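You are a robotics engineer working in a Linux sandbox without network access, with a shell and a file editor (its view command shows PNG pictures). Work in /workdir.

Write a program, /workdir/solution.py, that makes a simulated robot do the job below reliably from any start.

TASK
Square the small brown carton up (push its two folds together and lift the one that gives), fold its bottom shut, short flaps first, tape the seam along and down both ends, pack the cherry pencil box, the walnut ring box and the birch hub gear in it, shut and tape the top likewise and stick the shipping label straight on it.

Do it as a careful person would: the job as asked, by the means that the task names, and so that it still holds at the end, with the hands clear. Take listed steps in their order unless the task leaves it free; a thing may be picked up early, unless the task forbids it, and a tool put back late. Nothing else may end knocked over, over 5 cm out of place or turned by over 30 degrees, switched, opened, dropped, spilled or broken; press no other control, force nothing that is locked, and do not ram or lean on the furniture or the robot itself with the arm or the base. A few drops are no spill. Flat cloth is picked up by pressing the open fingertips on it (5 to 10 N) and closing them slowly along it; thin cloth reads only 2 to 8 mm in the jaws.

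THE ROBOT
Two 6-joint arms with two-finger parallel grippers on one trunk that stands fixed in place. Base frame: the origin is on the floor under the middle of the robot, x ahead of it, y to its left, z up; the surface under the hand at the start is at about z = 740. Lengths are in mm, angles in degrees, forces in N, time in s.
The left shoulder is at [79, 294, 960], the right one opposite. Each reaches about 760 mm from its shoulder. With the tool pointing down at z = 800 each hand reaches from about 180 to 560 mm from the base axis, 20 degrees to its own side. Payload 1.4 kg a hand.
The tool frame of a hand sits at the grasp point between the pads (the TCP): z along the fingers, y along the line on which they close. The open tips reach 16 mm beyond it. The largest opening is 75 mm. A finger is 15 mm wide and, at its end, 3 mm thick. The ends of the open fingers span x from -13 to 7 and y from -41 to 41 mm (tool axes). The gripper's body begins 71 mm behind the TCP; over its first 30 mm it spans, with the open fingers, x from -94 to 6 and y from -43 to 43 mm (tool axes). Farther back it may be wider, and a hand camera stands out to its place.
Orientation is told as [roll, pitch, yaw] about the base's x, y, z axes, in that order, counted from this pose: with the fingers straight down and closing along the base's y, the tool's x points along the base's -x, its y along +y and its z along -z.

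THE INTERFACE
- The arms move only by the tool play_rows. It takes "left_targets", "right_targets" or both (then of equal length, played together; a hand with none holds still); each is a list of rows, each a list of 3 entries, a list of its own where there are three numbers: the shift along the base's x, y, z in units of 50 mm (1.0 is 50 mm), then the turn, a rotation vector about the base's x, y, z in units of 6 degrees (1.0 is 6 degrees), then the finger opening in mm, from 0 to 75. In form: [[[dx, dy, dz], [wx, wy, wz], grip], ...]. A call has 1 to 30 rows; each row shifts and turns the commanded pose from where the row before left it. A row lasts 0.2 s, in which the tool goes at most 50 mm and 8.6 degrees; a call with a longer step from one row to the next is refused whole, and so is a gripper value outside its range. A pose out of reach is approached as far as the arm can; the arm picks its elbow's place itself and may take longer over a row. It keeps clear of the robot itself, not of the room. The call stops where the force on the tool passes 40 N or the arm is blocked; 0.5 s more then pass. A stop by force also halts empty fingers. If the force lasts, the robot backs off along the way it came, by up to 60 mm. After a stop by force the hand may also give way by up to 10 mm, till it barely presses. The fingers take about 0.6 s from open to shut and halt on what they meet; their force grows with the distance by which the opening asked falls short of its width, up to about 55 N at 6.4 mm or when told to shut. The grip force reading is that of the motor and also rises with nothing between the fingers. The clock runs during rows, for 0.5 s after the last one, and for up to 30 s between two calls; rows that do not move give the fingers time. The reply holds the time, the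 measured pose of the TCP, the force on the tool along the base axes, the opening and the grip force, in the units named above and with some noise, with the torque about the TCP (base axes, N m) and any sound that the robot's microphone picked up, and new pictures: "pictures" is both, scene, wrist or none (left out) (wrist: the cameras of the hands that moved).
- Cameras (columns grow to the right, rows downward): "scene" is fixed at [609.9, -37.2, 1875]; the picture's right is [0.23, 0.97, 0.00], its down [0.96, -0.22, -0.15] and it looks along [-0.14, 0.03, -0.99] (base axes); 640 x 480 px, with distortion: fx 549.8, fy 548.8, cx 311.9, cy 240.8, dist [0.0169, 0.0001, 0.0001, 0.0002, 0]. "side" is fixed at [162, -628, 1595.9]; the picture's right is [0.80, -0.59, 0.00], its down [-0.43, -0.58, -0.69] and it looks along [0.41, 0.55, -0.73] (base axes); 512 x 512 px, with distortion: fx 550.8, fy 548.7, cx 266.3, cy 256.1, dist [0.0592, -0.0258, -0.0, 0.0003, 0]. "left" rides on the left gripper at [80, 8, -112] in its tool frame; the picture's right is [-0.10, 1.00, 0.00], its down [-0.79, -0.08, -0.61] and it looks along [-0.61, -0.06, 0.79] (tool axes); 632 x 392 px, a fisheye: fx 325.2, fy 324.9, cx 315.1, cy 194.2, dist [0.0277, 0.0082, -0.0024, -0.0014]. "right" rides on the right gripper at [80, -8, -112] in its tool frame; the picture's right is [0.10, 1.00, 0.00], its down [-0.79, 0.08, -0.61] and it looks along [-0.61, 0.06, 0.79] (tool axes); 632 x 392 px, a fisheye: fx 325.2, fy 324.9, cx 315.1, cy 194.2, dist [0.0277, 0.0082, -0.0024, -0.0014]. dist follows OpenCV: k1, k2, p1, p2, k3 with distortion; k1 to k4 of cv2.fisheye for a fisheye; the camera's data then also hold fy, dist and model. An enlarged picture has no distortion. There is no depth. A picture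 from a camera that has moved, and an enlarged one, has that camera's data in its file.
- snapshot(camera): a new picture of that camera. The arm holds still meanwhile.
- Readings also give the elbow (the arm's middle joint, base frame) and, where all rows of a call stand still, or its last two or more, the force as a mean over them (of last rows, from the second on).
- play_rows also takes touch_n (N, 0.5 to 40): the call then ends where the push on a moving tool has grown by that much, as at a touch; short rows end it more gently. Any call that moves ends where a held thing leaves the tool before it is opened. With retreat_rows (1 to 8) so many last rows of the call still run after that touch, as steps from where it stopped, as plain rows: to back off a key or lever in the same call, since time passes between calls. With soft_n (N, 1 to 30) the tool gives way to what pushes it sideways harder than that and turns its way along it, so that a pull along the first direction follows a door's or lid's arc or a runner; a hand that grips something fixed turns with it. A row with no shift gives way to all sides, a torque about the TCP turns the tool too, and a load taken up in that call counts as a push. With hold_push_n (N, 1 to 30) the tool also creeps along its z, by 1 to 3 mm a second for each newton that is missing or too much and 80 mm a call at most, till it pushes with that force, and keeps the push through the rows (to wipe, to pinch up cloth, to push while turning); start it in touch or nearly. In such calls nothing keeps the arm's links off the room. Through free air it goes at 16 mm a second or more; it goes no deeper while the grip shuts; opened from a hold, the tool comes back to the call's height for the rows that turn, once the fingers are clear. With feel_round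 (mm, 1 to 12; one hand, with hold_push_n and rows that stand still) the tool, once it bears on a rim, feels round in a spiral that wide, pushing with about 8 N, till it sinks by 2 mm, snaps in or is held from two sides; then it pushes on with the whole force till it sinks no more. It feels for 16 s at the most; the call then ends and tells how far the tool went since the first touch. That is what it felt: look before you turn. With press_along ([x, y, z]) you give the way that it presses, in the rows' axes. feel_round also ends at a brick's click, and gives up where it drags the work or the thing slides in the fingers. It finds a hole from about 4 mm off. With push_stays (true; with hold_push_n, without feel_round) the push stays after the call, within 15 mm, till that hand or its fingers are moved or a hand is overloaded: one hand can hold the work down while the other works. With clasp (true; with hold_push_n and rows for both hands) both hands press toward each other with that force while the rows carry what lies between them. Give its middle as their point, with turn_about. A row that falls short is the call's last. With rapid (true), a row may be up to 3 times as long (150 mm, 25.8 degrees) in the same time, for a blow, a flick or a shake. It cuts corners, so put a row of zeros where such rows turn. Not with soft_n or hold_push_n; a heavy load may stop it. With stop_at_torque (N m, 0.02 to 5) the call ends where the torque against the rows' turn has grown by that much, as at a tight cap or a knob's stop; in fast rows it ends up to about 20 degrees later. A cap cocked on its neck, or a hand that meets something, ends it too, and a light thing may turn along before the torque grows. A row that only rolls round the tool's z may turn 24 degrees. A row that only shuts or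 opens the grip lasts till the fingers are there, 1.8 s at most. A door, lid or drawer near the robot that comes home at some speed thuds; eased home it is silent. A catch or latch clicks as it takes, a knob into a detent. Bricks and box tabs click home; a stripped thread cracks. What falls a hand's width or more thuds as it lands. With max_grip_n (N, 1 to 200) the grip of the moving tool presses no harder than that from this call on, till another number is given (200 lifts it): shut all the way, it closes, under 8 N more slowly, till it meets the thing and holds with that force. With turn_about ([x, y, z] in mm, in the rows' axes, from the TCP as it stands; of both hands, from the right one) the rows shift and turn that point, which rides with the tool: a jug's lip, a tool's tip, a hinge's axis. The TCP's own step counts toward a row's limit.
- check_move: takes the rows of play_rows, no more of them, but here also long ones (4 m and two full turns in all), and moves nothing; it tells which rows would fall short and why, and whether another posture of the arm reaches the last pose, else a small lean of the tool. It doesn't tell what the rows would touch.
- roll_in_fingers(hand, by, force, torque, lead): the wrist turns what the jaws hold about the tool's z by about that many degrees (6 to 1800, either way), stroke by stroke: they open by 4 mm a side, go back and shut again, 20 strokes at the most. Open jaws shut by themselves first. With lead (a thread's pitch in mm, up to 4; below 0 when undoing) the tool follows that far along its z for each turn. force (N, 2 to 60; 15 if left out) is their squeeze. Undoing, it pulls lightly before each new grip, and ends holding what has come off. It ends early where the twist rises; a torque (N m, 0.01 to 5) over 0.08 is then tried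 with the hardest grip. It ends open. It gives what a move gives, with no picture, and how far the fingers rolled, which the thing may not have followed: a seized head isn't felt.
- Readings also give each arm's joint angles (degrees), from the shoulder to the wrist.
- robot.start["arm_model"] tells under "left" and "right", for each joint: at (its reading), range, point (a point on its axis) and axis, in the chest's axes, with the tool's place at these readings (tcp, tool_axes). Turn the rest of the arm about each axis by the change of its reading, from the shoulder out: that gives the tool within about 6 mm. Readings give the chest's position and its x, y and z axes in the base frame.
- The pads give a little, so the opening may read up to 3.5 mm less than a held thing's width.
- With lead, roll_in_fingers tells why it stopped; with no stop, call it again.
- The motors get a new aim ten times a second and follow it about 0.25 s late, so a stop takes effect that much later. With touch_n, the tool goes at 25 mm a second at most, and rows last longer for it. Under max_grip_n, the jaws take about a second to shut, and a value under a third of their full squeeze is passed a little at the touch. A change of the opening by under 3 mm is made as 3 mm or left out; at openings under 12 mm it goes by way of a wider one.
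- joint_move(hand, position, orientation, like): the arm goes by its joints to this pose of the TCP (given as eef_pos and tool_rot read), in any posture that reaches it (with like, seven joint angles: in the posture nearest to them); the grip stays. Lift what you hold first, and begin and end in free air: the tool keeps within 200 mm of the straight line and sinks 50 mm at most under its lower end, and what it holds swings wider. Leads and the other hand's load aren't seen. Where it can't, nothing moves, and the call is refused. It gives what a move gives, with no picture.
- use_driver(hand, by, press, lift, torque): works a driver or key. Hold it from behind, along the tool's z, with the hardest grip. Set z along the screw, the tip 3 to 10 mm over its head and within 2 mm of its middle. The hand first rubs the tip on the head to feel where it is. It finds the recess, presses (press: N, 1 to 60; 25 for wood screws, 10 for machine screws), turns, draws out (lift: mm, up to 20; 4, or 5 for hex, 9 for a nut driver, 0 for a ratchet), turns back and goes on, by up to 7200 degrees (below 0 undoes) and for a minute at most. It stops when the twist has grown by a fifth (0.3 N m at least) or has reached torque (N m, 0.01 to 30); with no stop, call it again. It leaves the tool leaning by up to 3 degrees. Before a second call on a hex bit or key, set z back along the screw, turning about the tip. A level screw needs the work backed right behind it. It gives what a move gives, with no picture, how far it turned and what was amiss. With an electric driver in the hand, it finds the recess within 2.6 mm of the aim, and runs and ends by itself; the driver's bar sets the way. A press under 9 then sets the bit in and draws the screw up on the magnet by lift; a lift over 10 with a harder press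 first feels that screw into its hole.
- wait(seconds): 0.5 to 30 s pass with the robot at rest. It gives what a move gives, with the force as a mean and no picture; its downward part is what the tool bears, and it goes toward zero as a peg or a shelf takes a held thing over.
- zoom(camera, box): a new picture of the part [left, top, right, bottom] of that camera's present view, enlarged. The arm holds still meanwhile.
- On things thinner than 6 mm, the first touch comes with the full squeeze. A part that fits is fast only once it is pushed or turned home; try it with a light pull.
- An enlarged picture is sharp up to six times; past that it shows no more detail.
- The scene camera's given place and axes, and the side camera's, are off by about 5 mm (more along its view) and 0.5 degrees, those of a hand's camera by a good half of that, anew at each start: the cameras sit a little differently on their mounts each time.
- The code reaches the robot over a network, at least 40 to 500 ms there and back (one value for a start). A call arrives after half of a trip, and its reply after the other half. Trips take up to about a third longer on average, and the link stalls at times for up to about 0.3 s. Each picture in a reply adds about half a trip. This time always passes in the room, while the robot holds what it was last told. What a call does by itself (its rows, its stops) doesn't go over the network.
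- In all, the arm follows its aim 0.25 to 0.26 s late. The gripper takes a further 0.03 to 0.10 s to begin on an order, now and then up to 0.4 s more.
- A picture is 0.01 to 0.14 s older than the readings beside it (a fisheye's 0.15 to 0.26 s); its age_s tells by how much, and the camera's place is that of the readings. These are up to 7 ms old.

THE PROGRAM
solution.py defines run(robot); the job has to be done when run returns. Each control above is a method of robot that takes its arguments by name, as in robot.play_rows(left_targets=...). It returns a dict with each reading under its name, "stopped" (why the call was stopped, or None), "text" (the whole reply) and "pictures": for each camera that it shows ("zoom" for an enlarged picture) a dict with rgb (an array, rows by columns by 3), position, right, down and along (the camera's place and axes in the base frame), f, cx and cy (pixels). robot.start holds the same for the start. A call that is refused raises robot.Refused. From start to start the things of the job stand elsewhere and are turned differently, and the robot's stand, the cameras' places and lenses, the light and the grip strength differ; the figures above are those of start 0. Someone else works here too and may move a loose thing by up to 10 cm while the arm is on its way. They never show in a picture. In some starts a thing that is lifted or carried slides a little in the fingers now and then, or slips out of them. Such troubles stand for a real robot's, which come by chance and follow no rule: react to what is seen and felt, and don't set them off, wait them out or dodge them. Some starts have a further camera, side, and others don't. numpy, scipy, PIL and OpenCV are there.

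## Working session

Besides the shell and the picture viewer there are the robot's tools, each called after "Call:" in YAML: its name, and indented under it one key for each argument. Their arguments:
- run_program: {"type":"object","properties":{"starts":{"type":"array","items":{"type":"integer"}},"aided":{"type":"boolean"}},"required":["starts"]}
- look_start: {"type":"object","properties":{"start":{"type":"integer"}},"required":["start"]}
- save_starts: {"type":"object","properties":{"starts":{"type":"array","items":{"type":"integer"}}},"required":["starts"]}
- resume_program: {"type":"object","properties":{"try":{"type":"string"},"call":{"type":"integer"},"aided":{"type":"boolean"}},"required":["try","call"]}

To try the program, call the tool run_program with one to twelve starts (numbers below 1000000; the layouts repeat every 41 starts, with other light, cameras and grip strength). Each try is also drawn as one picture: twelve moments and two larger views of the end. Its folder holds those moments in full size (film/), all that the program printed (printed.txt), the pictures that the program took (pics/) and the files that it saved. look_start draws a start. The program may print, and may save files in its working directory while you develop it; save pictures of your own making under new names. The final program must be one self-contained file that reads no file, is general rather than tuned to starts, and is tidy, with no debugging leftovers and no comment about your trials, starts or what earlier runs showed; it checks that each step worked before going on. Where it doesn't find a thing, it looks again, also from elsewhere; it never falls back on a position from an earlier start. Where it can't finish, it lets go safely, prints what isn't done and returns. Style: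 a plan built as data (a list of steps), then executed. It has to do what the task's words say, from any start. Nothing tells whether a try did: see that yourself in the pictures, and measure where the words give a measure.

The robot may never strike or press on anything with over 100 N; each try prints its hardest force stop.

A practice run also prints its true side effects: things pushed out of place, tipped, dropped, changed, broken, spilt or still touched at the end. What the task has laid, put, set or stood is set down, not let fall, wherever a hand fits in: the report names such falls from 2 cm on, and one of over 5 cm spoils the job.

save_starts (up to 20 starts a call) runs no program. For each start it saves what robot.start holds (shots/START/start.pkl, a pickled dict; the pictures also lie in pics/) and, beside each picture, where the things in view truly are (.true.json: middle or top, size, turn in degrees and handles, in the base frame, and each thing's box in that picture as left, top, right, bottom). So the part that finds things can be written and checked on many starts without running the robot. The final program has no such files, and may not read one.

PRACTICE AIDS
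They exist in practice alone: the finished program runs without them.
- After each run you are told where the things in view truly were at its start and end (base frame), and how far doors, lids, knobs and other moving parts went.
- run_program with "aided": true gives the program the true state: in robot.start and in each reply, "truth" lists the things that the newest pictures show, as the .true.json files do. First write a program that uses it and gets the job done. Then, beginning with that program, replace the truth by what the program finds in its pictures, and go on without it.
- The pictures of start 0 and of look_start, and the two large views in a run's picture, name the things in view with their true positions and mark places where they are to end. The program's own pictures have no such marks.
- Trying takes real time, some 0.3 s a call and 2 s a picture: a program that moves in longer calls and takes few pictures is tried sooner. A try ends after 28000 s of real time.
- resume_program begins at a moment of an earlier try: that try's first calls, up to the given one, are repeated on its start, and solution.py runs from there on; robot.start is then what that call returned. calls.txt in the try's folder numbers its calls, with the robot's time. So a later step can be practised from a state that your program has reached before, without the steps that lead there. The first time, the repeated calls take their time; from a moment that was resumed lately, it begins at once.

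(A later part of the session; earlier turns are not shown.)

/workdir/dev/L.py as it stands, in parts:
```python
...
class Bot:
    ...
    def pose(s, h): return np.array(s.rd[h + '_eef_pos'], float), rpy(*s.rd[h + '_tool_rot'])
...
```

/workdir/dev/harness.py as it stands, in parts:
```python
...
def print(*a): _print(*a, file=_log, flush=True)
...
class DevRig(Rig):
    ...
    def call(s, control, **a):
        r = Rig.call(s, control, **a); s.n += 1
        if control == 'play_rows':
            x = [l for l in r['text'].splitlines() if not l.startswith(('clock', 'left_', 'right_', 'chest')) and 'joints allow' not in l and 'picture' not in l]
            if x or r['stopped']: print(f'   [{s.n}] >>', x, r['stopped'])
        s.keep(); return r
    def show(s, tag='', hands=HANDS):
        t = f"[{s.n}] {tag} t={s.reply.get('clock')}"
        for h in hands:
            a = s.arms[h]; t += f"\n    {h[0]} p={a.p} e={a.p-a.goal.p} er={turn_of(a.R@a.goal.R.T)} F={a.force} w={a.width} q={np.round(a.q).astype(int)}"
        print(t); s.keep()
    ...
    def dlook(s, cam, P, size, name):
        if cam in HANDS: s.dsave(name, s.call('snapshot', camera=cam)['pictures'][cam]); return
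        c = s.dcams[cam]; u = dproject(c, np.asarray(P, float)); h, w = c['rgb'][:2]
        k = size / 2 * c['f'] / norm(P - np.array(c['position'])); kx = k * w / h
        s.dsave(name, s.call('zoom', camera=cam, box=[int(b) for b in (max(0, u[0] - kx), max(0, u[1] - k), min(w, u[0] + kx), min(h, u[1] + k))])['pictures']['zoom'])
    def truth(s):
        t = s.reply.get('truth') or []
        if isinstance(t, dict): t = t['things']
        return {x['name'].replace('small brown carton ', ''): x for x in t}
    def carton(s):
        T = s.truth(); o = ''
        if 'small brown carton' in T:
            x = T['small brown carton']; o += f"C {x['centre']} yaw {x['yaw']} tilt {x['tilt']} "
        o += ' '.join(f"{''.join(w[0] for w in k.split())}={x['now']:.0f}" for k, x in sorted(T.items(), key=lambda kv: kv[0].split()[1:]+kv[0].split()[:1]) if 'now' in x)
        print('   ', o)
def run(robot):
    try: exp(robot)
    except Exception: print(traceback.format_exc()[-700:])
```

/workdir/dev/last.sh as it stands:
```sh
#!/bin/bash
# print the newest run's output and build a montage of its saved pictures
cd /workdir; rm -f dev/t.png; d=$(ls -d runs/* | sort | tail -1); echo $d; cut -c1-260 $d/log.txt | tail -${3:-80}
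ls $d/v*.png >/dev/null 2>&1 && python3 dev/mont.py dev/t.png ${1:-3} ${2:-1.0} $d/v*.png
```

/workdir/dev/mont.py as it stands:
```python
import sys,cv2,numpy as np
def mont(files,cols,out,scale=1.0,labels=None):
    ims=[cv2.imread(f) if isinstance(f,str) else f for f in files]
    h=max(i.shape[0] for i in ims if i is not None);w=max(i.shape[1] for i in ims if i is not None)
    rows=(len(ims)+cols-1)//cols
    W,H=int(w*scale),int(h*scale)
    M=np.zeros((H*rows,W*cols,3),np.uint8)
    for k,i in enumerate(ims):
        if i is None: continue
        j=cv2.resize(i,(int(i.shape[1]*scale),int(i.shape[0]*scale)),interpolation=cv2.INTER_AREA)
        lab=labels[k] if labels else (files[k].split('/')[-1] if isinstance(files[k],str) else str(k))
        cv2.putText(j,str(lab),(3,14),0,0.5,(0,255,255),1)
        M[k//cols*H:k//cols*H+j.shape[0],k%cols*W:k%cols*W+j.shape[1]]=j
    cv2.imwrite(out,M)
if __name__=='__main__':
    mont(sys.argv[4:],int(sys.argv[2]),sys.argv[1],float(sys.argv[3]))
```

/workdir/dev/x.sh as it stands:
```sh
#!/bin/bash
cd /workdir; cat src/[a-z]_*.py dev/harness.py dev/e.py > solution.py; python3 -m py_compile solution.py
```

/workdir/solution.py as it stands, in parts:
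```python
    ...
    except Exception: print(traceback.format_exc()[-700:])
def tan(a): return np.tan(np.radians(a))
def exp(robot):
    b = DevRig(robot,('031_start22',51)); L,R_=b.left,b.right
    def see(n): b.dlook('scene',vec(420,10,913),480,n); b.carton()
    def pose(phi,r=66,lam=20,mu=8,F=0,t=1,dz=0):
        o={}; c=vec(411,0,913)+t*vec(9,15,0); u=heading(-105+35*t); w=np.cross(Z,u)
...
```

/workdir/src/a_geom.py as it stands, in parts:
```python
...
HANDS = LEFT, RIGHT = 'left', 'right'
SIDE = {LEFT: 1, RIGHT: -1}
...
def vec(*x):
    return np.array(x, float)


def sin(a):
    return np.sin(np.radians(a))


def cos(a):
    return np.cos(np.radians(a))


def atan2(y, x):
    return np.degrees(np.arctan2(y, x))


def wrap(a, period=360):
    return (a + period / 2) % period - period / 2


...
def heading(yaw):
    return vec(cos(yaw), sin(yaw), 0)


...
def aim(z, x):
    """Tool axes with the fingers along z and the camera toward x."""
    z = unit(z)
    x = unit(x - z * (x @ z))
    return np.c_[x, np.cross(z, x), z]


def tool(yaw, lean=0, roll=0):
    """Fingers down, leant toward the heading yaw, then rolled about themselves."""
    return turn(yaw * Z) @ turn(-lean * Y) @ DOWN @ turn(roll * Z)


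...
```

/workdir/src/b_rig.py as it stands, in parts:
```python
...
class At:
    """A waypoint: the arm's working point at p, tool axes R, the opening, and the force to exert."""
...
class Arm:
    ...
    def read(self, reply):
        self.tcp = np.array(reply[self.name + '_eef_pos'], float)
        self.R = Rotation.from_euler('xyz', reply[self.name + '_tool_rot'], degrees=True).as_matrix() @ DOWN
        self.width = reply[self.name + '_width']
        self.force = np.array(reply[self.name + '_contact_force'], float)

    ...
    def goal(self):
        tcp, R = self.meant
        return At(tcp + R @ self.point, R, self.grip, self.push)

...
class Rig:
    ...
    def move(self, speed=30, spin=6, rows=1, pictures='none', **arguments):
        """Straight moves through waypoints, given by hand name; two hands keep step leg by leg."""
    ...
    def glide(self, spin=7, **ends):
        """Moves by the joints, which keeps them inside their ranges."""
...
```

View /workdir/dev/t.png

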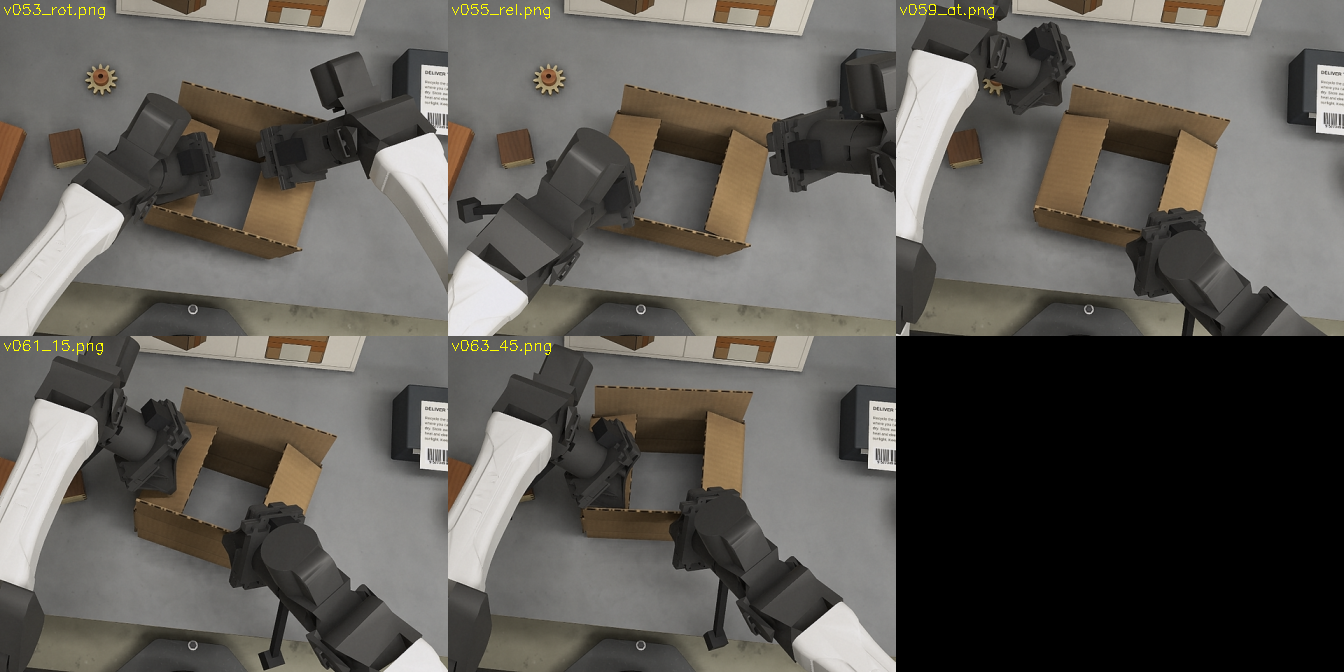

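```bash
cd /workdir
python3 - <<'EOF'
s=open('src/a_geom.py').read()
s=s.replace('''def atan2(y, x):''','''def tan(a):
    return np.tan(np.radians(a))


def atan2(y, x):''')
open('src/a_geom.py','w').write(s)
s=open('dev/harness.py').read()
s=s.replace('''def run(robot):''','''    def box(s, default=None):
        """true pose of the standing carton"""
        if 'DRY' in globals(): return default
        s.call('snapshot', camera='scene'); T = s.truth(); x = T['small brown carton']; f = np.array(x['centre']); up = f[2] > 830
        th = next((T[k]['now'] if k != 'back wall' else 180 - T[k]['now']) for k in ('left wall', 'right wall', 'back wall') if k in T)
        c = f + 76.5 * heading(x['yaw'] + (th if up else -th)); c[2] += 50.5; yaw = wrap(x['yaw'] + 70, 180) - 70; print('    box', c, yaw, th); return Box(c, yaw)
def run(robot):''')
open('dev/harness.py','w').write(s)
EOF
cat > src/d_steps.py <<'EOF'

# ----------------------------------------------------------------------------- the carton

LENGTH, WIDTH, FLAP, STEP = 220.0, 150.0, 76.0, 4.0     # the short flaps hinge a STEP below the long ones


class Box:
    """The standing carton: the middle of its rim, and the heading from its left end to its right."""

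    def __init__(self, c, yaw):
        self.c, self.yaw = np.asarray(c, float), yaw
        self.u, self.w = heading(yaw), heading(yaw + 90)

    def at(self, along, across, up=0):
        return self.c + along * self.u + across * self.w + up * Z


def both(*poses):
    return {hand: [pose[hand] for pose in poses] for hand in poses[0]}


def on_flap(hinge, inward, angle, radius, R, force):
    """The shut fingertips on the outside of a flap that is folded by this angle."""
    along, outside = sin(angle) * inward + cos(angle) * Z, sin(angle) * Z - cos(angle) * inward
    thick = 2 + np.abs(outside @ R) @ vec(7.5, 3, 0)
    return At(hinge + radius * along + thick * outside, R, 0, -force * outside)


def on_short_flaps(box, angle, force=0, radius=None):
    lean = np.interp(angle, (0, 60, 90, 120, 150), (25, 40, 40, 28, 15))
    tilt = np.interp(angle, (0, 45, 120), (24, 15, 5))
    radius = radius or np.interp(angle, (30, 90), (68, 64))
    return {hand: on_flap(box.at(-s * LENGTH / 2, 0, -STEP), s * box.u, angle, radius,
                          aim(tan(lean) * s * box.u + tan(tilt) * box.w - Z, -s * box.u), force)
            for hand, s in SIDE.items()}


def on_long_flaps(box, angle, force=0, radius=68):
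    u, w = box.u, box.w
    R = {LEFT: aim(-tan(12 + angle / 6) * w + u - Z, -u), RIGHT: aim(w - tan(20) * u - Z, -w)}
    return {hand: on_flap(box.at(-45 - 12 * s, s * (WIDTH / 2 + 2)), -s * w, angle, radius, R[hand], force)
            for hand, s in SIDE.items()}


def on_left_flap(box, back=0, grip=None):
    R = aim(tan(25) * box.w - Z, -box.w)
    return At(box.at(-LENGTH / 2 - 1.5, 0, FLAP - STEP - 30) - back * R[:, 2], R, grip)
EOF
cat > dev/e.py <<'EOF'
def exp(robot):
    b = DevRig(robot,('029_start22',42)); L,R_=b.left,b.right
    def see(n): b.dlook('scene',vec(420,10,913),480,n); b.carton()
    B=Box(vec(412,0,917),-106)
    b.move(**{h:At(b.arms[h].goal.p-SIDE[h]*vec(35,70)[int(h==RIGHT)]*heading(-70)+170*Z) for h in HANDS})
    b.glide(left=on_left_flap(B,55,50)); b.move(15,left=on_left_flap(B)); b.move(rows=4,left=At(grip=0))
    B2=Box(vec(420,15,920),-70)
    b.move(15,4,left=on_left_flap(B2)); B2.c[2]=917; b.move(rows=4,left=on_left_flap(B2,0,40)); b.move(left=on_left_flap(B2,55)); see('carried')
    B=b.box(B2)
    b.glide(**on_short_flaps(B,-20,0,105)); b.move(15,**both(on_short_flaps(B,-25,0,75),on_short_flaps(B,-10)))
    b.move(8,**both(*[on_short_flaps(B,a,f) for a,f in ((0,1),(15,4),(30,5.5),(45,5.5),(60,5),(75,4),(90,3.5))])); b.show('90'); b.carton()
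    b.move(12,**both(*[on_short_flaps(B,a,f) for a,f in ((70,1),(45,0))],on_short_flaps(B,10,0,110))); see('rel')
    B=b.box(B2)
    b.glide(**on_long_flaps(B,-20,0,110)); b.move(15,**both(on_long_flaps(B,-30,0,75),on_long_flaps(B,-12))); b.show('at'); see('at')
    b.move(8,**both(on_long_flaps(B,0,2),on_long_flaps(B,15,7))); b.show('15'); see('15')
    b.move(8,**both(on_long_flaps(B,30,8),on_long_flaps(B,45,8))); b.show('45'); see('45')
EOF
dev/x.sh; python3 dev/dry.py
```

```text
line 5: l n=7 lee=32(J3) trunk=62 table=125 dq=7 | r n=7 lee=37(J4) trunk=140 table=125 dq=7 | arms=311
line 6: l n=7 lee=26(J4) trunk=126 table=268 dq=6 | arms=267
line 6: l n=4 lee=29(J4) trunk=139 table=218 dq=3 | arms=263
line 6: l n=4 lee=36(J4) trunk=141 table=218 dq=0 | arms=265
line 8: l n=9 lee=28(J4) trunk=136 table=219 dq=5 | arms=268
line 8: l n=4 lee=28(J4) trunk=136 table=218 dq=0 | arms=299
line 8: l n=2 lee=16(J4) trunk=135 table=243 dq=6 | arms=294
line 10: l n=9 lee=19(J4) trunk=127 table=265 dq=11 | r n=9 lee=26(J6) trunk=139 table=264 dq=11 | arms=198
line 10: l n=5 lee=43(J4) trunk=126 table=235 dq=2 | r n=5 lee=26(J6) trunk=138 table=235 dq=3 | arms=167
line 11: l n=18 lee=47(J4) trunk=129 table=178 dq=2 | r n=18 lee=30(J6) trunk=138 table=178 dq=1 | arms=56
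line 12: l n=11 lee=38(J4) trunk=130 table=188 dq=3 | r n=11 lee=25(J4) trunk=140 table=188 dq=2 | arms=60
line 14: l n=11 lee=15(J4) trunk=132 table=276 dq=6 | r n=11 lee=28(J4) trunk=127 table=273 dq=11 | arms=73
line 14: l n=5 lee=20(J4) trunk=149 table=237 dq=6 | r n=5 lee=52(J3) trunk=118 table=235 dq=3 | arms=176
line 15: l n=5 lee=27(J4) trunk=147 table=242 dq=1 | r n=5 lee=58(J3) trunk=128 table=241 dq=2 | arms=126
line 16: l n=6 lee=28(J4) trunk=145 table=228 dq=1 | r n=6 lee=63(J3) trunk=131 table=225 dq=1 | arms=63
```

Call:
resume_program:
  try: "029_start22"
  call: 42
  aided: true

```text
start 22: the program ran to its end; ended at 107 s after 22 calls; force stops 0; side effects: order carton back bottom is still touched; order carton front bottom is still touched; picture: runs/034_start22/film.png
truly, at the start (base frame, mm): small brown carton middle [445.0, 52.0, 742.0], turned -90.0 degrees; cherry pencil box middle [417.0, 385.0, 757.0], turned -13.0 degrees; small brown carton inside top [400.0, 52.0, 818.0], turned -90.0 degrees; walnut ring box middle [461.0, 268.0, 760.0], turned 17.0 degrees; birch hub gear middle [591.0, 228.0, 754.0], turned -50.0 degrees; shipping label middle [590.0, -333.0, 815.0], turned -90.0 degrees; small brown carton back bottom flap middle [356.0, -98.0, 751.0], turned to 0.0 degrees (shut 90.0, open 0.0); small brown carton right bottom flap middle [360.0, -133.0, 744.0], turned to -0.0 degrees (shut 90.0, open 0.0); small brown carton front bottom flap middle [356.0, 52.0, 742.0], turned to 0.0 degrees (shut 90.0, open 0.0); small brown carton back wall middle [445.0, -98.0, 751.0], turned to 178.0 degrees (shut 90.0, open 0.0); small brown carton left bottom flap middle [360.0, 87.0, 748.0], turned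 to 0.0 degrees (shut 90.0, open 0.0); small brown carton right wall middle [445.0, -133.0, 744.0], turned to 2.0 degrees (shut 90.0, open 0.0); small brown carton left wall middle [445.0, 87.0, 748.0], turned to 2.0 degrees (shut 90.0, open 0.0); small brown carton back top flap middle [534.0, -98.0, 751.0], turned to 0.0 degrees (shut 90.0, open 0.0); small brown carton right top flap middle [530.0, -133.0, 744.0], turned to -0.0 degrees (shut 90.0, open 0.0); small brown carton front top flap middle [534.0, 52.0, 742.0], turned to 0.0 degrees (shut 90.0, open 0.0)
truly, at the end (base frame, mm): small brown carton middle [314.0, 25.0, 866.0], turned -16.0 degrees; cherry pencil box middle [417.0, 385.0, 757.0], turned -13.0 degrees; small brown carton inside top [336.0, 99.0, 911.0], turned -16.0 degrees; walnut ring box middle [461.0, 268.0, 760.0], turned 17.0 degrees; birch hub gear middle [591.0, 228.0, 754.0], turned -50.0 degrees; shipping label middle [590.0, -333.0, 815.0], turned -90.0 degrees; small brown carton front bottom flap middle [314.0, 25.0, 955.0], turned to -0.4 degrees (shut 90.0, open 0.0); small brown carton left bottom flap middle [283.0, 67.0, 951.0], turned to 1.7 degrees (shut 90.0, open 0.0); small brown carton back bottom flap middle [466.0, 52.0, 955.0], turned to -11.8 degrees (shut 90.0, open 0.0); small brown carton left wall middle [283.0, 68.0, 866.0], turned to 22.3 degrees (shut 90.0, open 0.0); small brown carton right bottom flap middle [494.0, 11.0, 950.0], turned to 13.3 degrees (shut 90.0, open 0.0); small brown carton back wall middle [464.0, 44.0, 866.0], turned to 157.7 degrees (shut 90.0, open 0.0); small brown carton right wall middle [495.0, 2.0, 866.0], turned to 22.3 degrees (shut 90.0, open 0.0); small brown carton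 front top flap middle [314.0, 25.0, 778.0], turned to -0.4 degrees (shut 90.0, open 0.0); small brown carton left top flap middle [283.0, 69.0, 782.0], turned to -1.3 degrees (shut 90.0, open 0.0); small brown carton back top flap middle [464.0, 44.0, 778.0], turned to 0.3 degrees (shut 90.0, open 0.0)
truly, parts that move: small brown carton back bottom flap turns from 90 (shut) to 0 (open) degrees: 0 at the start, -24.3 to 0 on the way, -11.8 at the end; small brown carton right bottom flap turns from 90 (shut) to 0 (open) degrees: -0 at the start, -0 to 56 on the way, 13.3 at the end; small brown carton front bottom flap turns from 90 (shut) to 0 (open) degrees: 0 at the start, -4.3 to 0.2 on the way, -0.4 at the end; small brown carton back wall turns from 90 (shut) to 0 (open) degrees: 178 at the start, 86.8 to 178 on the way, 157.7 at the end; small brown carton left bottom flap turns from 90 (shut) to 0 (open) degrees: 0 at the start, -0.9 to 20 on the way, 1.7 at the end; small brown carton right wall turns from 90 (shut) to 0 (open) degrees: 2 at the start, 2 to 93.2 on the way, 22.3 at the end; small brown carton left wall turns from 90 (shut) to 0 (open) degrees: 2 at the start, 2 to 93.2 on the way, 22.3 at the end; small brown carton back top flap turns from 90 (shut) to 0 (open) degrees: 0 at the start, 0 to 7.8 on the way, 0.3 at the end
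```

```bash
cd /workdir; dev/last.sh 3 0.7
```

```text
runs/034_start22
    C [352.0, 2.0, 866.0] yaw -69.0 tilt 90 bbf=-8 fbf=0 lbf=2 rbf=0 ftf=0 ltf=-1 rtf=1 bw=91 lw=89 rw=89
    box [424.1  27.7 916.5] -69.0 88.6
[54] 90 t=92.1
    l p=[405.5 112.9 919.1] e=[-2.1 42.3 -0.6] er=[7.3 0.9 5.7] F=[-6.2 12.6 16.6] w=0.0 q=[ 29   6 115  22  71 -37]
    r p=[458.9 -30.6 945.8] e=[ 18.4 -15.3  26.1] er=[-0.8 -4.7 -2.1] F=[-3.6 -8.5 11.5] w=0.0 q=[ 27  33  76  57  52 -83]
    C [350.0, 7.0, 866.0] yaw -64.0 tilt 90 bbf=-24 fbf=-4 lbf=20 rbf=56 btf=8 ltf=-1 rtf=0 bw=109 lw=71 rw=71
    C [343.0, -17.0, 866.0] yaw -56.0 tilt 90 bbf=-12 fbf=-2 lbf=7 rbf=28 btf=1 ltf=-1 rtf=-0 bw=107 lw=73 rw=73
    box [416.3   4.9 916.5] -56.0 72.6
[59] at t=101.9
    l p=[462.4 105.  979.2] e=[-1.8 -0.9 -2.7] er=[ 0.6  1.1 -0.1] F=[5.2 0.1 1.6] w=0.0 q=[ 15  16  91  41  56 -27]
    r p=[314.4 -24.3 979.3] e=[-0.9 -0.8 -1.9] er=[-0.3  0.7  0.1] F=[-3.5 -0.8 -1.2] w=0.0 q=[ 41 -11 123  22  80  19]
    C [343.0, -17.0, 866.0] yaw -56.0 tilt 90 bbf=-12 fbf=-2 lbf=7 rbf=28 btf=1 ftf=-1 ltf=-1 bw=107 lw=73 rw=73
[61] 15 t=104.0
    l p=[433.   90.9 979.7] e=[-6.4  1.7 -4.3] er=[0.4 2.2 0.1] F=[7.3 3.9 1.3] w=0.0 q=[ 17  14  93  42  55 -23]
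    r p=[341.5 -14.1 968.4] e=[ -2.1  -9.7 -15.4] er=[-2.2  1.6 -0.4] F=[-7.4 -7.  -1. ] w=0.0 q=[ 40  -3 116  22  80  18]
    C [333.0, 7.0, 866.0] yaw -33.0 tilt 90 bbf=-11 fbf=-0 lbf=3 rbf=16 btf=1 ftf=-0 ltf=-1 bw=138 lw=42 rw=42
[63] 45 t=106.3
    l p=[374.2  72.  946.3] e=[-38.8   0.6 -23.9] er=[ 1.7 10.4 -1.5] F=[5.2 0.5 1.1] w=0.0 q=[ 19  12  99  38  53 -19]
    r p=[375.5   6.7 948.4] e=[  3.5  -8.1 -18.4] er=[-2.3  1.  -1.1] F=[-4.7 -3.  -0.2] w=0.0 q=[ 39   5 111  18  79  18]
    C [314.0, 26.0, 866.0] yaw -17.0 tilt 90 bbf=-12 fbf=-0 lbf=2 rbf=13 btf=0 ftf=-0 ltf=-1 bw=158 lw=22 rw=22
```

View /workdir/dev/t.png

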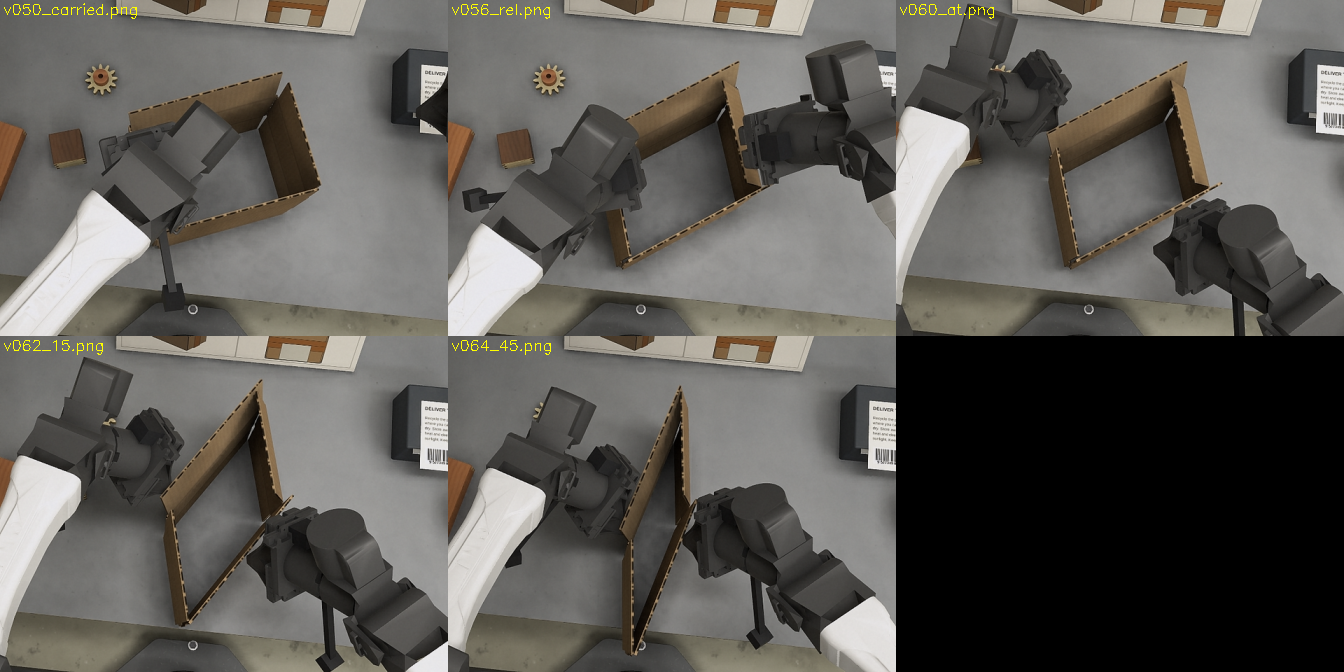

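```bash
cd /workdir; cat runs/034_start22/calls.txt | tail -22 | cut -c1-100 | head -12; cat > dev/e.py <<'EOF'
def exp(robot):
    b = DevRig(robot,('034_start22',53)); L,R_=b.left,b.right
    B=Box(vec(424.1,27.7,916.5),-69)
    for a,f in ((-4,0),(0,1),(5,2.5),(10,4),(16,5),(23,5.5),(30,5.5),(38,5.5),(46,5.5),(55,5.5),(65,5)):
        b.move(8,**on_short_flaps(B,a,f,70)); b.call('snapshot',camera='scene'); T=b.truth(); s=f'{a} {f}: '
        fc=np.array(T['small brown carton']['centre']); sh=(fc-B.at(0,-76.5))@B.u
        for h in HANDS:
            A=b.arms[h]; F=np.c_[SIDE[h]*B.u,B.w,Z]; s+=f"{T[h+' bottom flap']['now']:.0f}deg tip {(A.p-B.at(-SIDE[h]*110,0,-4))@F} e {(A.p-A.goal.p)@F} F {A.force@F} | "
        print(s,f"shift {sh:.0f} z {fc[2]} yaw {T['small brown carton']['yaw']} th {T['left wall']['now'] if 'left wall' in T else 0}")
    b.dlook('side',B.c,400,'s')
EOF
dev/x.sh
```

```text
43 70.3 s play_rows
44 72.5 s play_rows
45 74.0 s play_rows
46 75.5 s play_rows
47 78.1 s play_rows
48 79.6 s play_rows
49 80.8 s play_rows
50 81.0 s zoom
51 81.4 s snapshot
52 85.8 s play_rows
53 87.6 s play_rows
54 92.1 s play_rows
```

Call:
resume_program:
  try: "034_start22"
  call: 53
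  aided: true

```text
start 22: the program ran to its end; ended at 104 s after 23 calls; force stops 0; side effects: order carton left bottom is still touched; order carton right bottom is still touched; order carton front bottom is still touched; picture: runs/035_start22/film.png
truly, at the start (base frame, mm): small brown carton middle [445.0, 52.0, 742.0], turned -90.0 degrees; cherry pencil box middle [417.0, 385.0, 757.0], turned -13.0 degrees; small brown carton inside top [400.0, 52.0, 818.0], turned -90.0 degrees; walnut ring box middle [461.0, 268.0, 760.0], turned 17.0 degrees; birch hub gear middle [591.0, 228.0, 754.0], turned -50.0 degrees; shipping label middle [590.0, -333.0, 815.0], turned -90.0 degrees; small brown carton back bottom flap middle [356.0, -98.0, 751.0], turned to 0.0 degrees (shut 90.0, open 0.0); small brown carton right bottom flap middle [360.0, -133.0, 744.0], turned to -0.0 degrees (shut 90.0, open 0.0); small brown carton front bottom flap middle [356.0, 52.0, 742.0], turned to 0.0 degrees (shut 90.0, open 0.0); small brown carton back wall middle [445.0, -98.0, 751.0], turned to 178.0 degrees (shut 90.0, open 0.0); small brown carton left bottom flap middle [360.0, 87.0, 748.0], turned to 0.0 degrees (shut 90.0, open 0.0); small brown carton right wall middle [445.0, -133.0, 744.0], turned to 2.0 degrees (shut 90.0, open 0.0); small brown carton left wall middle [445.0, 87.0, 748.0], turned to 2.0 degrees (shut 90.0, open 0.0); small brown carton back top flap middle [534.0, -98.0, 751.0], turned to 0.0 degrees (shut 90.0, open 0.0); small brown carton right top flap middle [530.0, -133.0, 744.0], turned to -0.0 degrees (shut 90.0, open 0.0); small brown carton front top flap middle [534.0, 52.0, 742.0], turned to 0.0 degrees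 (shut 90.0, open 0.0)
truly, at the end (base frame, mm): small brown carton middle [369.0, 32.0, 866.0], turned -46.0 degrees; cherry pencil box middle [417.0, 385.0, 757.0], turned -13.0 degrees; small brown carton inside top [424.0, 86.0, 911.0], turned -46.0 degrees; walnut ring box middle [461.0, 268.0, 760.0], turned 17.0 degrees; birch hub gear middle [591.0, 228.0, 754.0], turned -50.0 degrees; shipping label middle [590.0, -333.0, 815.0], turned -90.0 degrees; small brown carton left bottom flap middle [364.0, 86.0, 951.0], turned to 11.5 degrees (shut 90.0, open 0.0); small brown carton left wall middle [366.0, 93.0, 866.0], turned to 29.0 degrees (shut 90.0, open 0.0); small brown carton front bottom flap middle [365.0, 28.0, 955.0], turned to -9.2 degrees (shut 90.0, open 0.0); small brown carton right bottom flap middle [521.0, -60.0, 950.0], turned to 12.7 degrees (shut 90.0, open 0.0); small brown carton back bottom flap middle [521.0, -3.0, 955.0], turned to -10.3 degrees (shut 90.0, open 0.0); small brown carton back wall middle [516.0, -7.0, 866.0], turned to 151.0 degrees (shut 90.0, open 0.0); small brown carton right wall middle [519.0, -68.0, 866.0], turned to 29.0 degrees (shut 90.0, open 0.0); small brown carton left top flap middle [367.0, 94.0, 781.0], turned to -1.3 degrees (shut 90.0, open 0.0); small brown carton front top flap middle [368.0, 31.0, 778.0], turned to -3.6 degrees (shut 90.0, open 0.0); small brown carton right top flap middle [519.0, -67.0, 781.0], turned to 1.3 degrees (shut 90.0, open 0.0)
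truly, parts that move: small brown carton back bottom flap turns from 90 (shut) to 0 (open) degrees: 0 at the start, -10.3 to 0 on the way, -10.3 at the end; small brown carton right bottom flap turns from 90 (shut) to 0 (open) degrees: -0 at the start, -0 to 14.9 on the way, 12.7 at the end; small brown carton front bottom flap turns from 90 (shut) to 0 (open) degrees: 0 at the start, -9.2 to 0.2 on the way, -9.2 at the end; small brown carton back wall turns from 90 (shut) to 0 (open) degrees: 178 at the start, 86.8 to 178 on the way, 151 at the end; small brown carton left bottom flap turns from 90 (shut) to 0 (open) degrees: 0 at the start, -0.9 to 14.2 on the way, 11.5 at the end; small brown carton right wall turns from 90 (shut) to 0 (open) degrees: 2 at the start, 2 to 93.2 on the way, 29 at the end; small brown carton left wall turns from 90 (shut) to 0 (open) degrees: 2 at the start, 2 to 93.2 on the way, 29 at the end; small brown carton back top flap turns from 90 (shut) to 0 (open) degrees: 0 at the start, 0 to 0.9 on the way, 0.9 at the end
```

```bash
cd /workdir; dev/last.sh 3 1.0
```

```text
runs/035_start22
-4 0: 2deg tip [-14.4   1.   66.4] e [-0.4  1.  -2.8] F [-4.7 -1.3 -3.1] | 0deg tip [-14.6  -1.5  66.3] e [-0.6 -1.5 -2.9] F [-0.2  0.8 -1.6] |  shift -2 z 866.0 yaw -69.0 th 88.6
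0 1: 2deg tip [-4.5  1.4 71. ] e [4.4 1.4 1. ] F [-3.3 -1.2 -2.4] | 0deg tip [-4.4 -1.8 68.2] e [ 4.5 -1.8 -1.8] F [-1.1  1.3 -1.9] |  shift -2 z 866.0 yaw -69.0 th 88.5
5 2.5: 4deg tip [ 1.3  0.7 70. ] e [ 3.9  0.7 -0.5] F [-3.6 -2.1 -1.9] | 4deg tip [ 2.8  1.2 72.4] e [5.3 1.2 1.9] F [-1.5 -4.7 -1.5] |  shift -3 z 866.0 yaw -68.0 th 87.6
10 4: 9deg tip [10.2 -1.7 69. ] e [ 6.2 -1.7 -1.4] F [-4.7 -1.6 -1.3] | 10deg tip [10.8  0.  69. ] e [ 6.9  0.  -1.4] F [-3.7 -5.6 -1.7] |  shift -3 z 866.0 yaw -67.0 th 86.9
16 5: 14deg tip [18.6  0.3 68.2] e [ 6.9  0.3 -1.3] F [-5.9 -1.1  0.5] | 15deg tip [17.4 -1.6 67.6] e [ 5.6 -1.6 -1.8] F [-3.9 -6.5 -0.9] |  shift -3 z 866.0 yaw -67.0 th 86.4
23 5.5: 10deg tip [33.  -0.4 69. ] e [12.2 -0.4  1.8] F [-5.2 -2.9  0.5] | 6deg tip [34.5 -7.6 62.4] e [13.7 -7.6 -4.8] F [-1.9 -4.7 -0.9] |  shift -20 z 866.0 yaw -48.0 th 48.4
30 5.5: 12deg tip [41.1 -1.1 68.3] e [11.4 -1.1  4.6] F [-6.5 -2.9  3. ] | 6deg tip [40.2 -5.  62.3] e [10.6 -5.  -1.4] F [-3.4 -4.8 -0.2] |  shift -21 z 866.0 yaw -48.0 th 45.1
38 5.5: 12deg tip [47.4 -1.9 64. ] e [ 8.3 -1.9  5.7] F [-3.9 -1.   5.1] | 5deg tip [45.9 -3.1 60.3] e [ 6.7 -3.1  2. ] F [-4.  -4.3  1.4] |  shift -21 z 866.0 yaw -47.0 th 41.0
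46 5.5: 12deg tip [54.  -1.7 54.6] e [ 6.3 -1.7  3.3] F [-2.7 -0.4  6.5] | 8deg tip [53.1  1.  57.9] e [5.4 1.  6.5] F [-3.8 -6.   3.7] |  shift -23 z 866.0 yaw -47.0 th 36.6
55 5.5: 11deg tip [56.8 -1.2 37.5] e [ 1.1 -1.2 -5. ] F [-1.6  0.4  5.4] | 11deg tip [56.9  2.7 55.6] e [ 1.2  2.7 13.1] F [-4.1 -0.4 10.3] |  shift -23 z 866.0 yaw -46.0 th 31.6
65 5: 12deg tip [58.  -0.6 25.2] e [-3.6 -0.6 -8.3] F [-2.6  0.4  5.1] | 13deg tip [61.5  5.8 53.2] e [-0.1  5.8 19.7] F [-5.5 -1.1 11.9] |  shift -24 z 866.0 yaw -46.0 th 29.1
```

```bash
cd /workdir
cat > dev/e.py <<'EOF'
def exp(robot):
    b = DevRig(robot,('033_start22',55)); L,R_=b.left,b.right
    def see(n): b.dlook('scene',vec(420,10,913),480,n); b.carton()
    B=Box(vec(409,16,917),-98)
    def near(B,back=0,grip=None):
        R=aim(-tan(25)*B.u-Z,B.u); return At(B.at(0,-76.5,76-24)-back*R[:,2],R,grip)
    b.glide(right=near(B,55,40),left=At(vec(380,230,1000),tool(-20,30))); b.move(15,right=near(B)); b.move(rows=4,right=At(grip=0))
    B2=Box(vec(420,15,920),-70)
    b.move(15,4,right=near(B2)); B2.c[2]=917; b.move(rows=4,right=near(B2,0,30)); b.move(right=near(B2,55)); 
    B=b.box(B2); b.mem['B']=B
    b.glide(**on_long_flaps(B,-20,0,110)); b.move(15,**both(on_long_flaps(B,-30,0,75),on_long_flaps(B,-16))); see('at')
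    for a,f in ((0,1),(8,4),(16,7),(26,8),(38,8),(50,8)):
        b.move(8,**on_long_flaps(B,a,f,70)); 
        if 'DRY' in globals(): continue
        b.call('snapshot',camera='scene'); T=b.truth(); s=f'[{b.n}] {a} {f}: '
        for h in HANDS:
            A=b.arms[h]; F=np.c_[-SIDE[h]*B.w,B.u,Z]; s+=f"tip {(A.p-B.at(0,SIDE[h]*77))@F} e {(A.p-A.goal.p)@F} F {A.force@F} | "
        print(s); b.carton()
    see('end'); b.dlook('side',B.c,400,'s')
EOF
dev/x.sh; python3 dev/dry.py | head -8
```

```text
line 7: l n=6 lee=37(J4) trunk=122 table=259 dq=6 | r n=6 lee=18(J4) trunk=139 table=272 dq=9 | arms=126
line 7: r n=4 lee=21(J4) trunk=141 table=228 dq=3 | arms=121
line 7: r n=4 lee=29(J4) trunk=142 table=228 dq=0 | arms=121
line 9: r n=7 lee=14(J4) trunk=142 table=229 dq=5 | arms=124
line 9: r n=4 lee=15(J4) trunk=145 table=228 dq=0 | arms=146
line 9: r n=2 lee=1(J4) trunk=145 table=253 dq=7 | arms=154
line 11: l n=10 lee=15(J4) trunk=130 table=267 dq=7 | r n=10 lee=7(J4) trunk=127 table=273 dq=11 | arms=148
line 11: l n=5 lee=20(J4) trunk=149 table=237 dq=6 | r n=5 lee=52(J3) trunk=118 table=235 dq=3 | arms=183
```

Call:
resume_program:
  try: "033_start22"
  call: 55
  aided: true

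```text
start 22: the program ran to its end; ended at 120 s after 24 calls; force stops 0; side effects: order carton back bottom is still touched; order carton front bottom is still touched; picture: runs/036_start22/film.png
truly, at the start (base frame, mm): small brown carton middle [445.0, 52.0, 742.0], turned -90.0 degrees; cherry pencil box middle [417.0, 385.0, 757.0], turned -13.0 degrees; small brown carton inside top [400.0, 52.0, 818.0], turned -90.0 degrees; walnut ring box middle [461.0, 268.0, 760.0], turned 17.0 degrees; birch hub gear middle [591.0, 228.0, 754.0], turned -50.0 degrees; shipping label middle [590.0, -333.0, 815.0], turned -90.0 degrees; small brown carton back bottom flap middle [356.0, -98.0, 751.0], turned to 0.0 degrees (shut 90.0, open 0.0); small brown carton right bottom flap middle [360.0, -133.0, 744.0], turned to -0.0 degrees (shut 90.0, open 0.0); small brown carton front bottom flap middle [356.0, 52.0, 742.0], turned to 0.0 degrees (shut 90.0, open 0.0); small brown carton back wall middle [445.0, -98.0, 751.0], turned to 178.0 degrees (shut 90.0, open 0.0); small brown carton left bottom flap middle [360.0, 87.0, 748.0], turned to 0.0 degrees (shut 90.0, open 0.0); small brown carton right wall middle [445.0, -133.0, 744.0], turned to 2.0 degrees (shut 90.0, open 0.0); small brown carton left wall middle [445.0, 87.0, 748.0], turned to 2.0 degrees (shut 90.0, open 0.0); small brown carton back top flap middle [534.0, -98.0, 751.0], turned to 0.0 degrees (shut 90.0, open 0.0); small brown carton right top flap middle [530.0, -133.0, 744.0], turned to -0.0 degrees (shut 90.0, open 0.0); small brown carton front top flap middle [534.0, 52.0, 742.0], turned to 0.0 degrees (shut 90.0, open 0.0)
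truly, at the end (base frame, mm): small brown carton middle [386.0, -49.0, 866.0], turned -52.0 degrees; cherry pencil box middle [417.0, 385.0, 757.0], turned -13.0 degrees; small brown carton inside top [447.0, -2.0, 911.0], turned -52.0 degrees; walnut ring box middle [461.0, 268.0, 760.0], turned 17.0 degrees; shipping label middle [590.0, -333.0, 815.0], turned -90.0 degrees; small brown carton front bottom flap middle [389.0, -47.0, 955.0], turned to 4.7 degrees (shut 90.0, open 0.0); small brown carton back bottom flap middle [506.0, 43.0, 955.0], turned to 4.3 degrees (shut 90.0, open 0.0); small brown carton left bottom flap middle [398.0, 60.0, 933.0], turned to 58.3 degrees (shut 90.0, open 0.0); small brown carton back wall middle [508.0, 45.0, 866.0], turned to 90.2 degrees (shut 90.0, open 0.0); small brown carton left wall middle [379.0, 86.0, 866.0], turned to 89.8 degrees (shut 90.0, open 0.0); small brown carton right bottom flap middle [497.0, -66.0, 935.0], turned to 54.4 degrees (shut 90.0, open 0.0); small brown carton front top flap middle [384.0, -51.0, 778.0], turned to -3.5 degrees (shut 90.0, open 0.0); small brown carton left top flap middle [378.0, 87.0, 781.0], turned to -1.3 degrees (shut 90.0, open 0.0); small brown carton back top flap middle [505.0, 42.0, 778.0], turned to 5.8 degrees (shut 90.0, open 0.0); small brown carton right wall middle [516.0, -90.0, 866.0], turned to 89.8 degrees (shut 90.0, open 0.0); small brown carton right top flap middle [515.0, -90.0, 781.0], turned to 1.3 degrees (shut 90.0, open 0.0)
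truly, parts that move: small brown carton back bottom flap turns from 90 (shut) to 0 (open) degrees: 0 at the start, -12.9 to 4.7 on the way, 4.3 at the end; small brown carton right bottom flap turns from 90 (shut) to 0 (open) degrees: -0 at the start, -0 to 100.4 on the way, 54.4 at the end; small brown carton front bottom flap turns from 90 (shut) to 0 (open) degrees: 0 at the start, -2.3 to 4.7 on the way, 4.7 at the end; small brown carton back wall turns from 90 (shut) to 0 (open) degrees: 178 at the start, 89.9 to 178 on the way, 90.2 at the end; small brown carton left bottom flap turns from 90 (shut) to 0 (open) degrees: 0 at the start, 0 to 104.8 on the way, 58.3 at the end; small brown carton right wall turns from 90 (shut) to 0 (open) degrees: 2 at the start, 2 to 90.1 on the way, 89.8 at the end; small brown carton left wall turns from 90 (shut) to 0 (open) degrees: 2 at the start, 2 to 90.1 on the way, 89.8 at the end; small brown carton back top flap turns from 90 (shut) to 0 (open) degrees: 0 at the start, 0 to 5.8 on the way, 5.8 at the end
```

```bash
cd /workdir; dev/last.sh 3 1.0
```

```text
runs/036_start22
    box [413.3   1.1 916.5] -74.0 87.7
    C [339.0, -17.0, 866.0] yaw -74.0 tilt 90 bbf=-12 fbf=1 lbf=58 rbf=54 btf=0 ftf=1 ltf=-1 bw=92 lw=88 rw=88
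[67] 0 1: tip [ -5.8 -57.4  65.8] e [ 0.3 -0.4 -4.2] F [-6.1  2.1  1.6] | tip [ -4.3 -32.3  69.8] e [ 3.2  0.7 -0.2] F [-4.1  2.7 -2.1] | 
    C [336.0, -19.0, 866.0] yaw -72.0 tilt 90 bbf=-9 fbf=1 lbf=58 rbf=54 btf=0 ftf=1 ltf=-1 bw=93 lw=87 rw=87
[69] 8 4: tip [  5.1 -58.4  65.9] e [ 2.  -1.4 -4.4] F [-9.5  1.6  2. ] | tip [  6.4 -30.2  66. ] e [ 3.5  2.8 -4.3] F [-7.   2.6 -1.1] | 
    C [363.0, -45.0, 866.0] yaw -60.0 tilt 90 bbf=0 fbf=5 lbf=58 rbf=54 btf=0 ftf=1 ltf=-1 bw=90 lw=90 rw=90
[71] 16 7: tip [  9.3 -58.5  65.7] e [-3.1 -1.5 -3.5] F [-13.7   0.3   3.5] | tip [ 11.8 -22.2  52.6] e [ -1.6  10.8 -16.4] F [-10.5   4.1  -1.5] | 
    C [381.0, -53.0, 866.0] yaw -54.0 tilt 90 bbf=4 fbf=5 lbf=58 rbf=54 btf=0 ftf=1 ltf=-1 bw=90 lw=90 rw=90
[73] 26 8: tip [ 13.6 -60.6  64.3] e [-10.2  -3.6  -2. ] F [-14.4  -0.8   5. ] | tip [12.5 -9.4 31.9] e [-13.4  23.6 -33.3] F [-12.6   4.8  -2.7] | 
    C [380.0, -54.0, 866.0] yaw -53.0 tilt 90 bbf=5 fbf=4 lbf=58 rbf=54 btf=0 ftf=2 ltf=-1 bw=90 lw=90 rw=90
[75] 38 8: tip [ 12.7 -62.6  56.5] e [-24.1  -5.6  -3.6] F [-14.6  -2.4   4.9] | tip [13.  -9.9 23.2] e [-27.   23.1 -34.4] F [-15.3   5.    3.2] | 
    C [381.0, -53.0, 866.0] yaw -52.0 tilt 90 bbf=4 fbf=4 lbf=58 rbf=54 btf=1 ftf=1 ltf=-1 bw=90 lw=90 rw=90
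[77] 50 8: tip [  6.5 -65.6  46.3] e [-42.   -8.6  -4.7] F [-16.3  -3.    6.9] | tip [ 18.  -12.6  21.4] e [-33.7  20.4 -25.9] F [-18.7   6.2   8.3] | 
    C [386.0, -49.0, 866.0] yaw -52.0 tilt 90 bbf=4 fbf=5 lbf=58 rbf=54 btf=6 ftf=-4 ltf=-1 bw=90 lw=90 rw=90
    C [386.0, -49.0, 866.0] yaw -52.0 tilt 90 bbf=4 fbf=5 lbf=58 rbf=54 btf=6 ftf=-4 ltf=-1 rtf=1 bw=90 lw=90 rw=90
```

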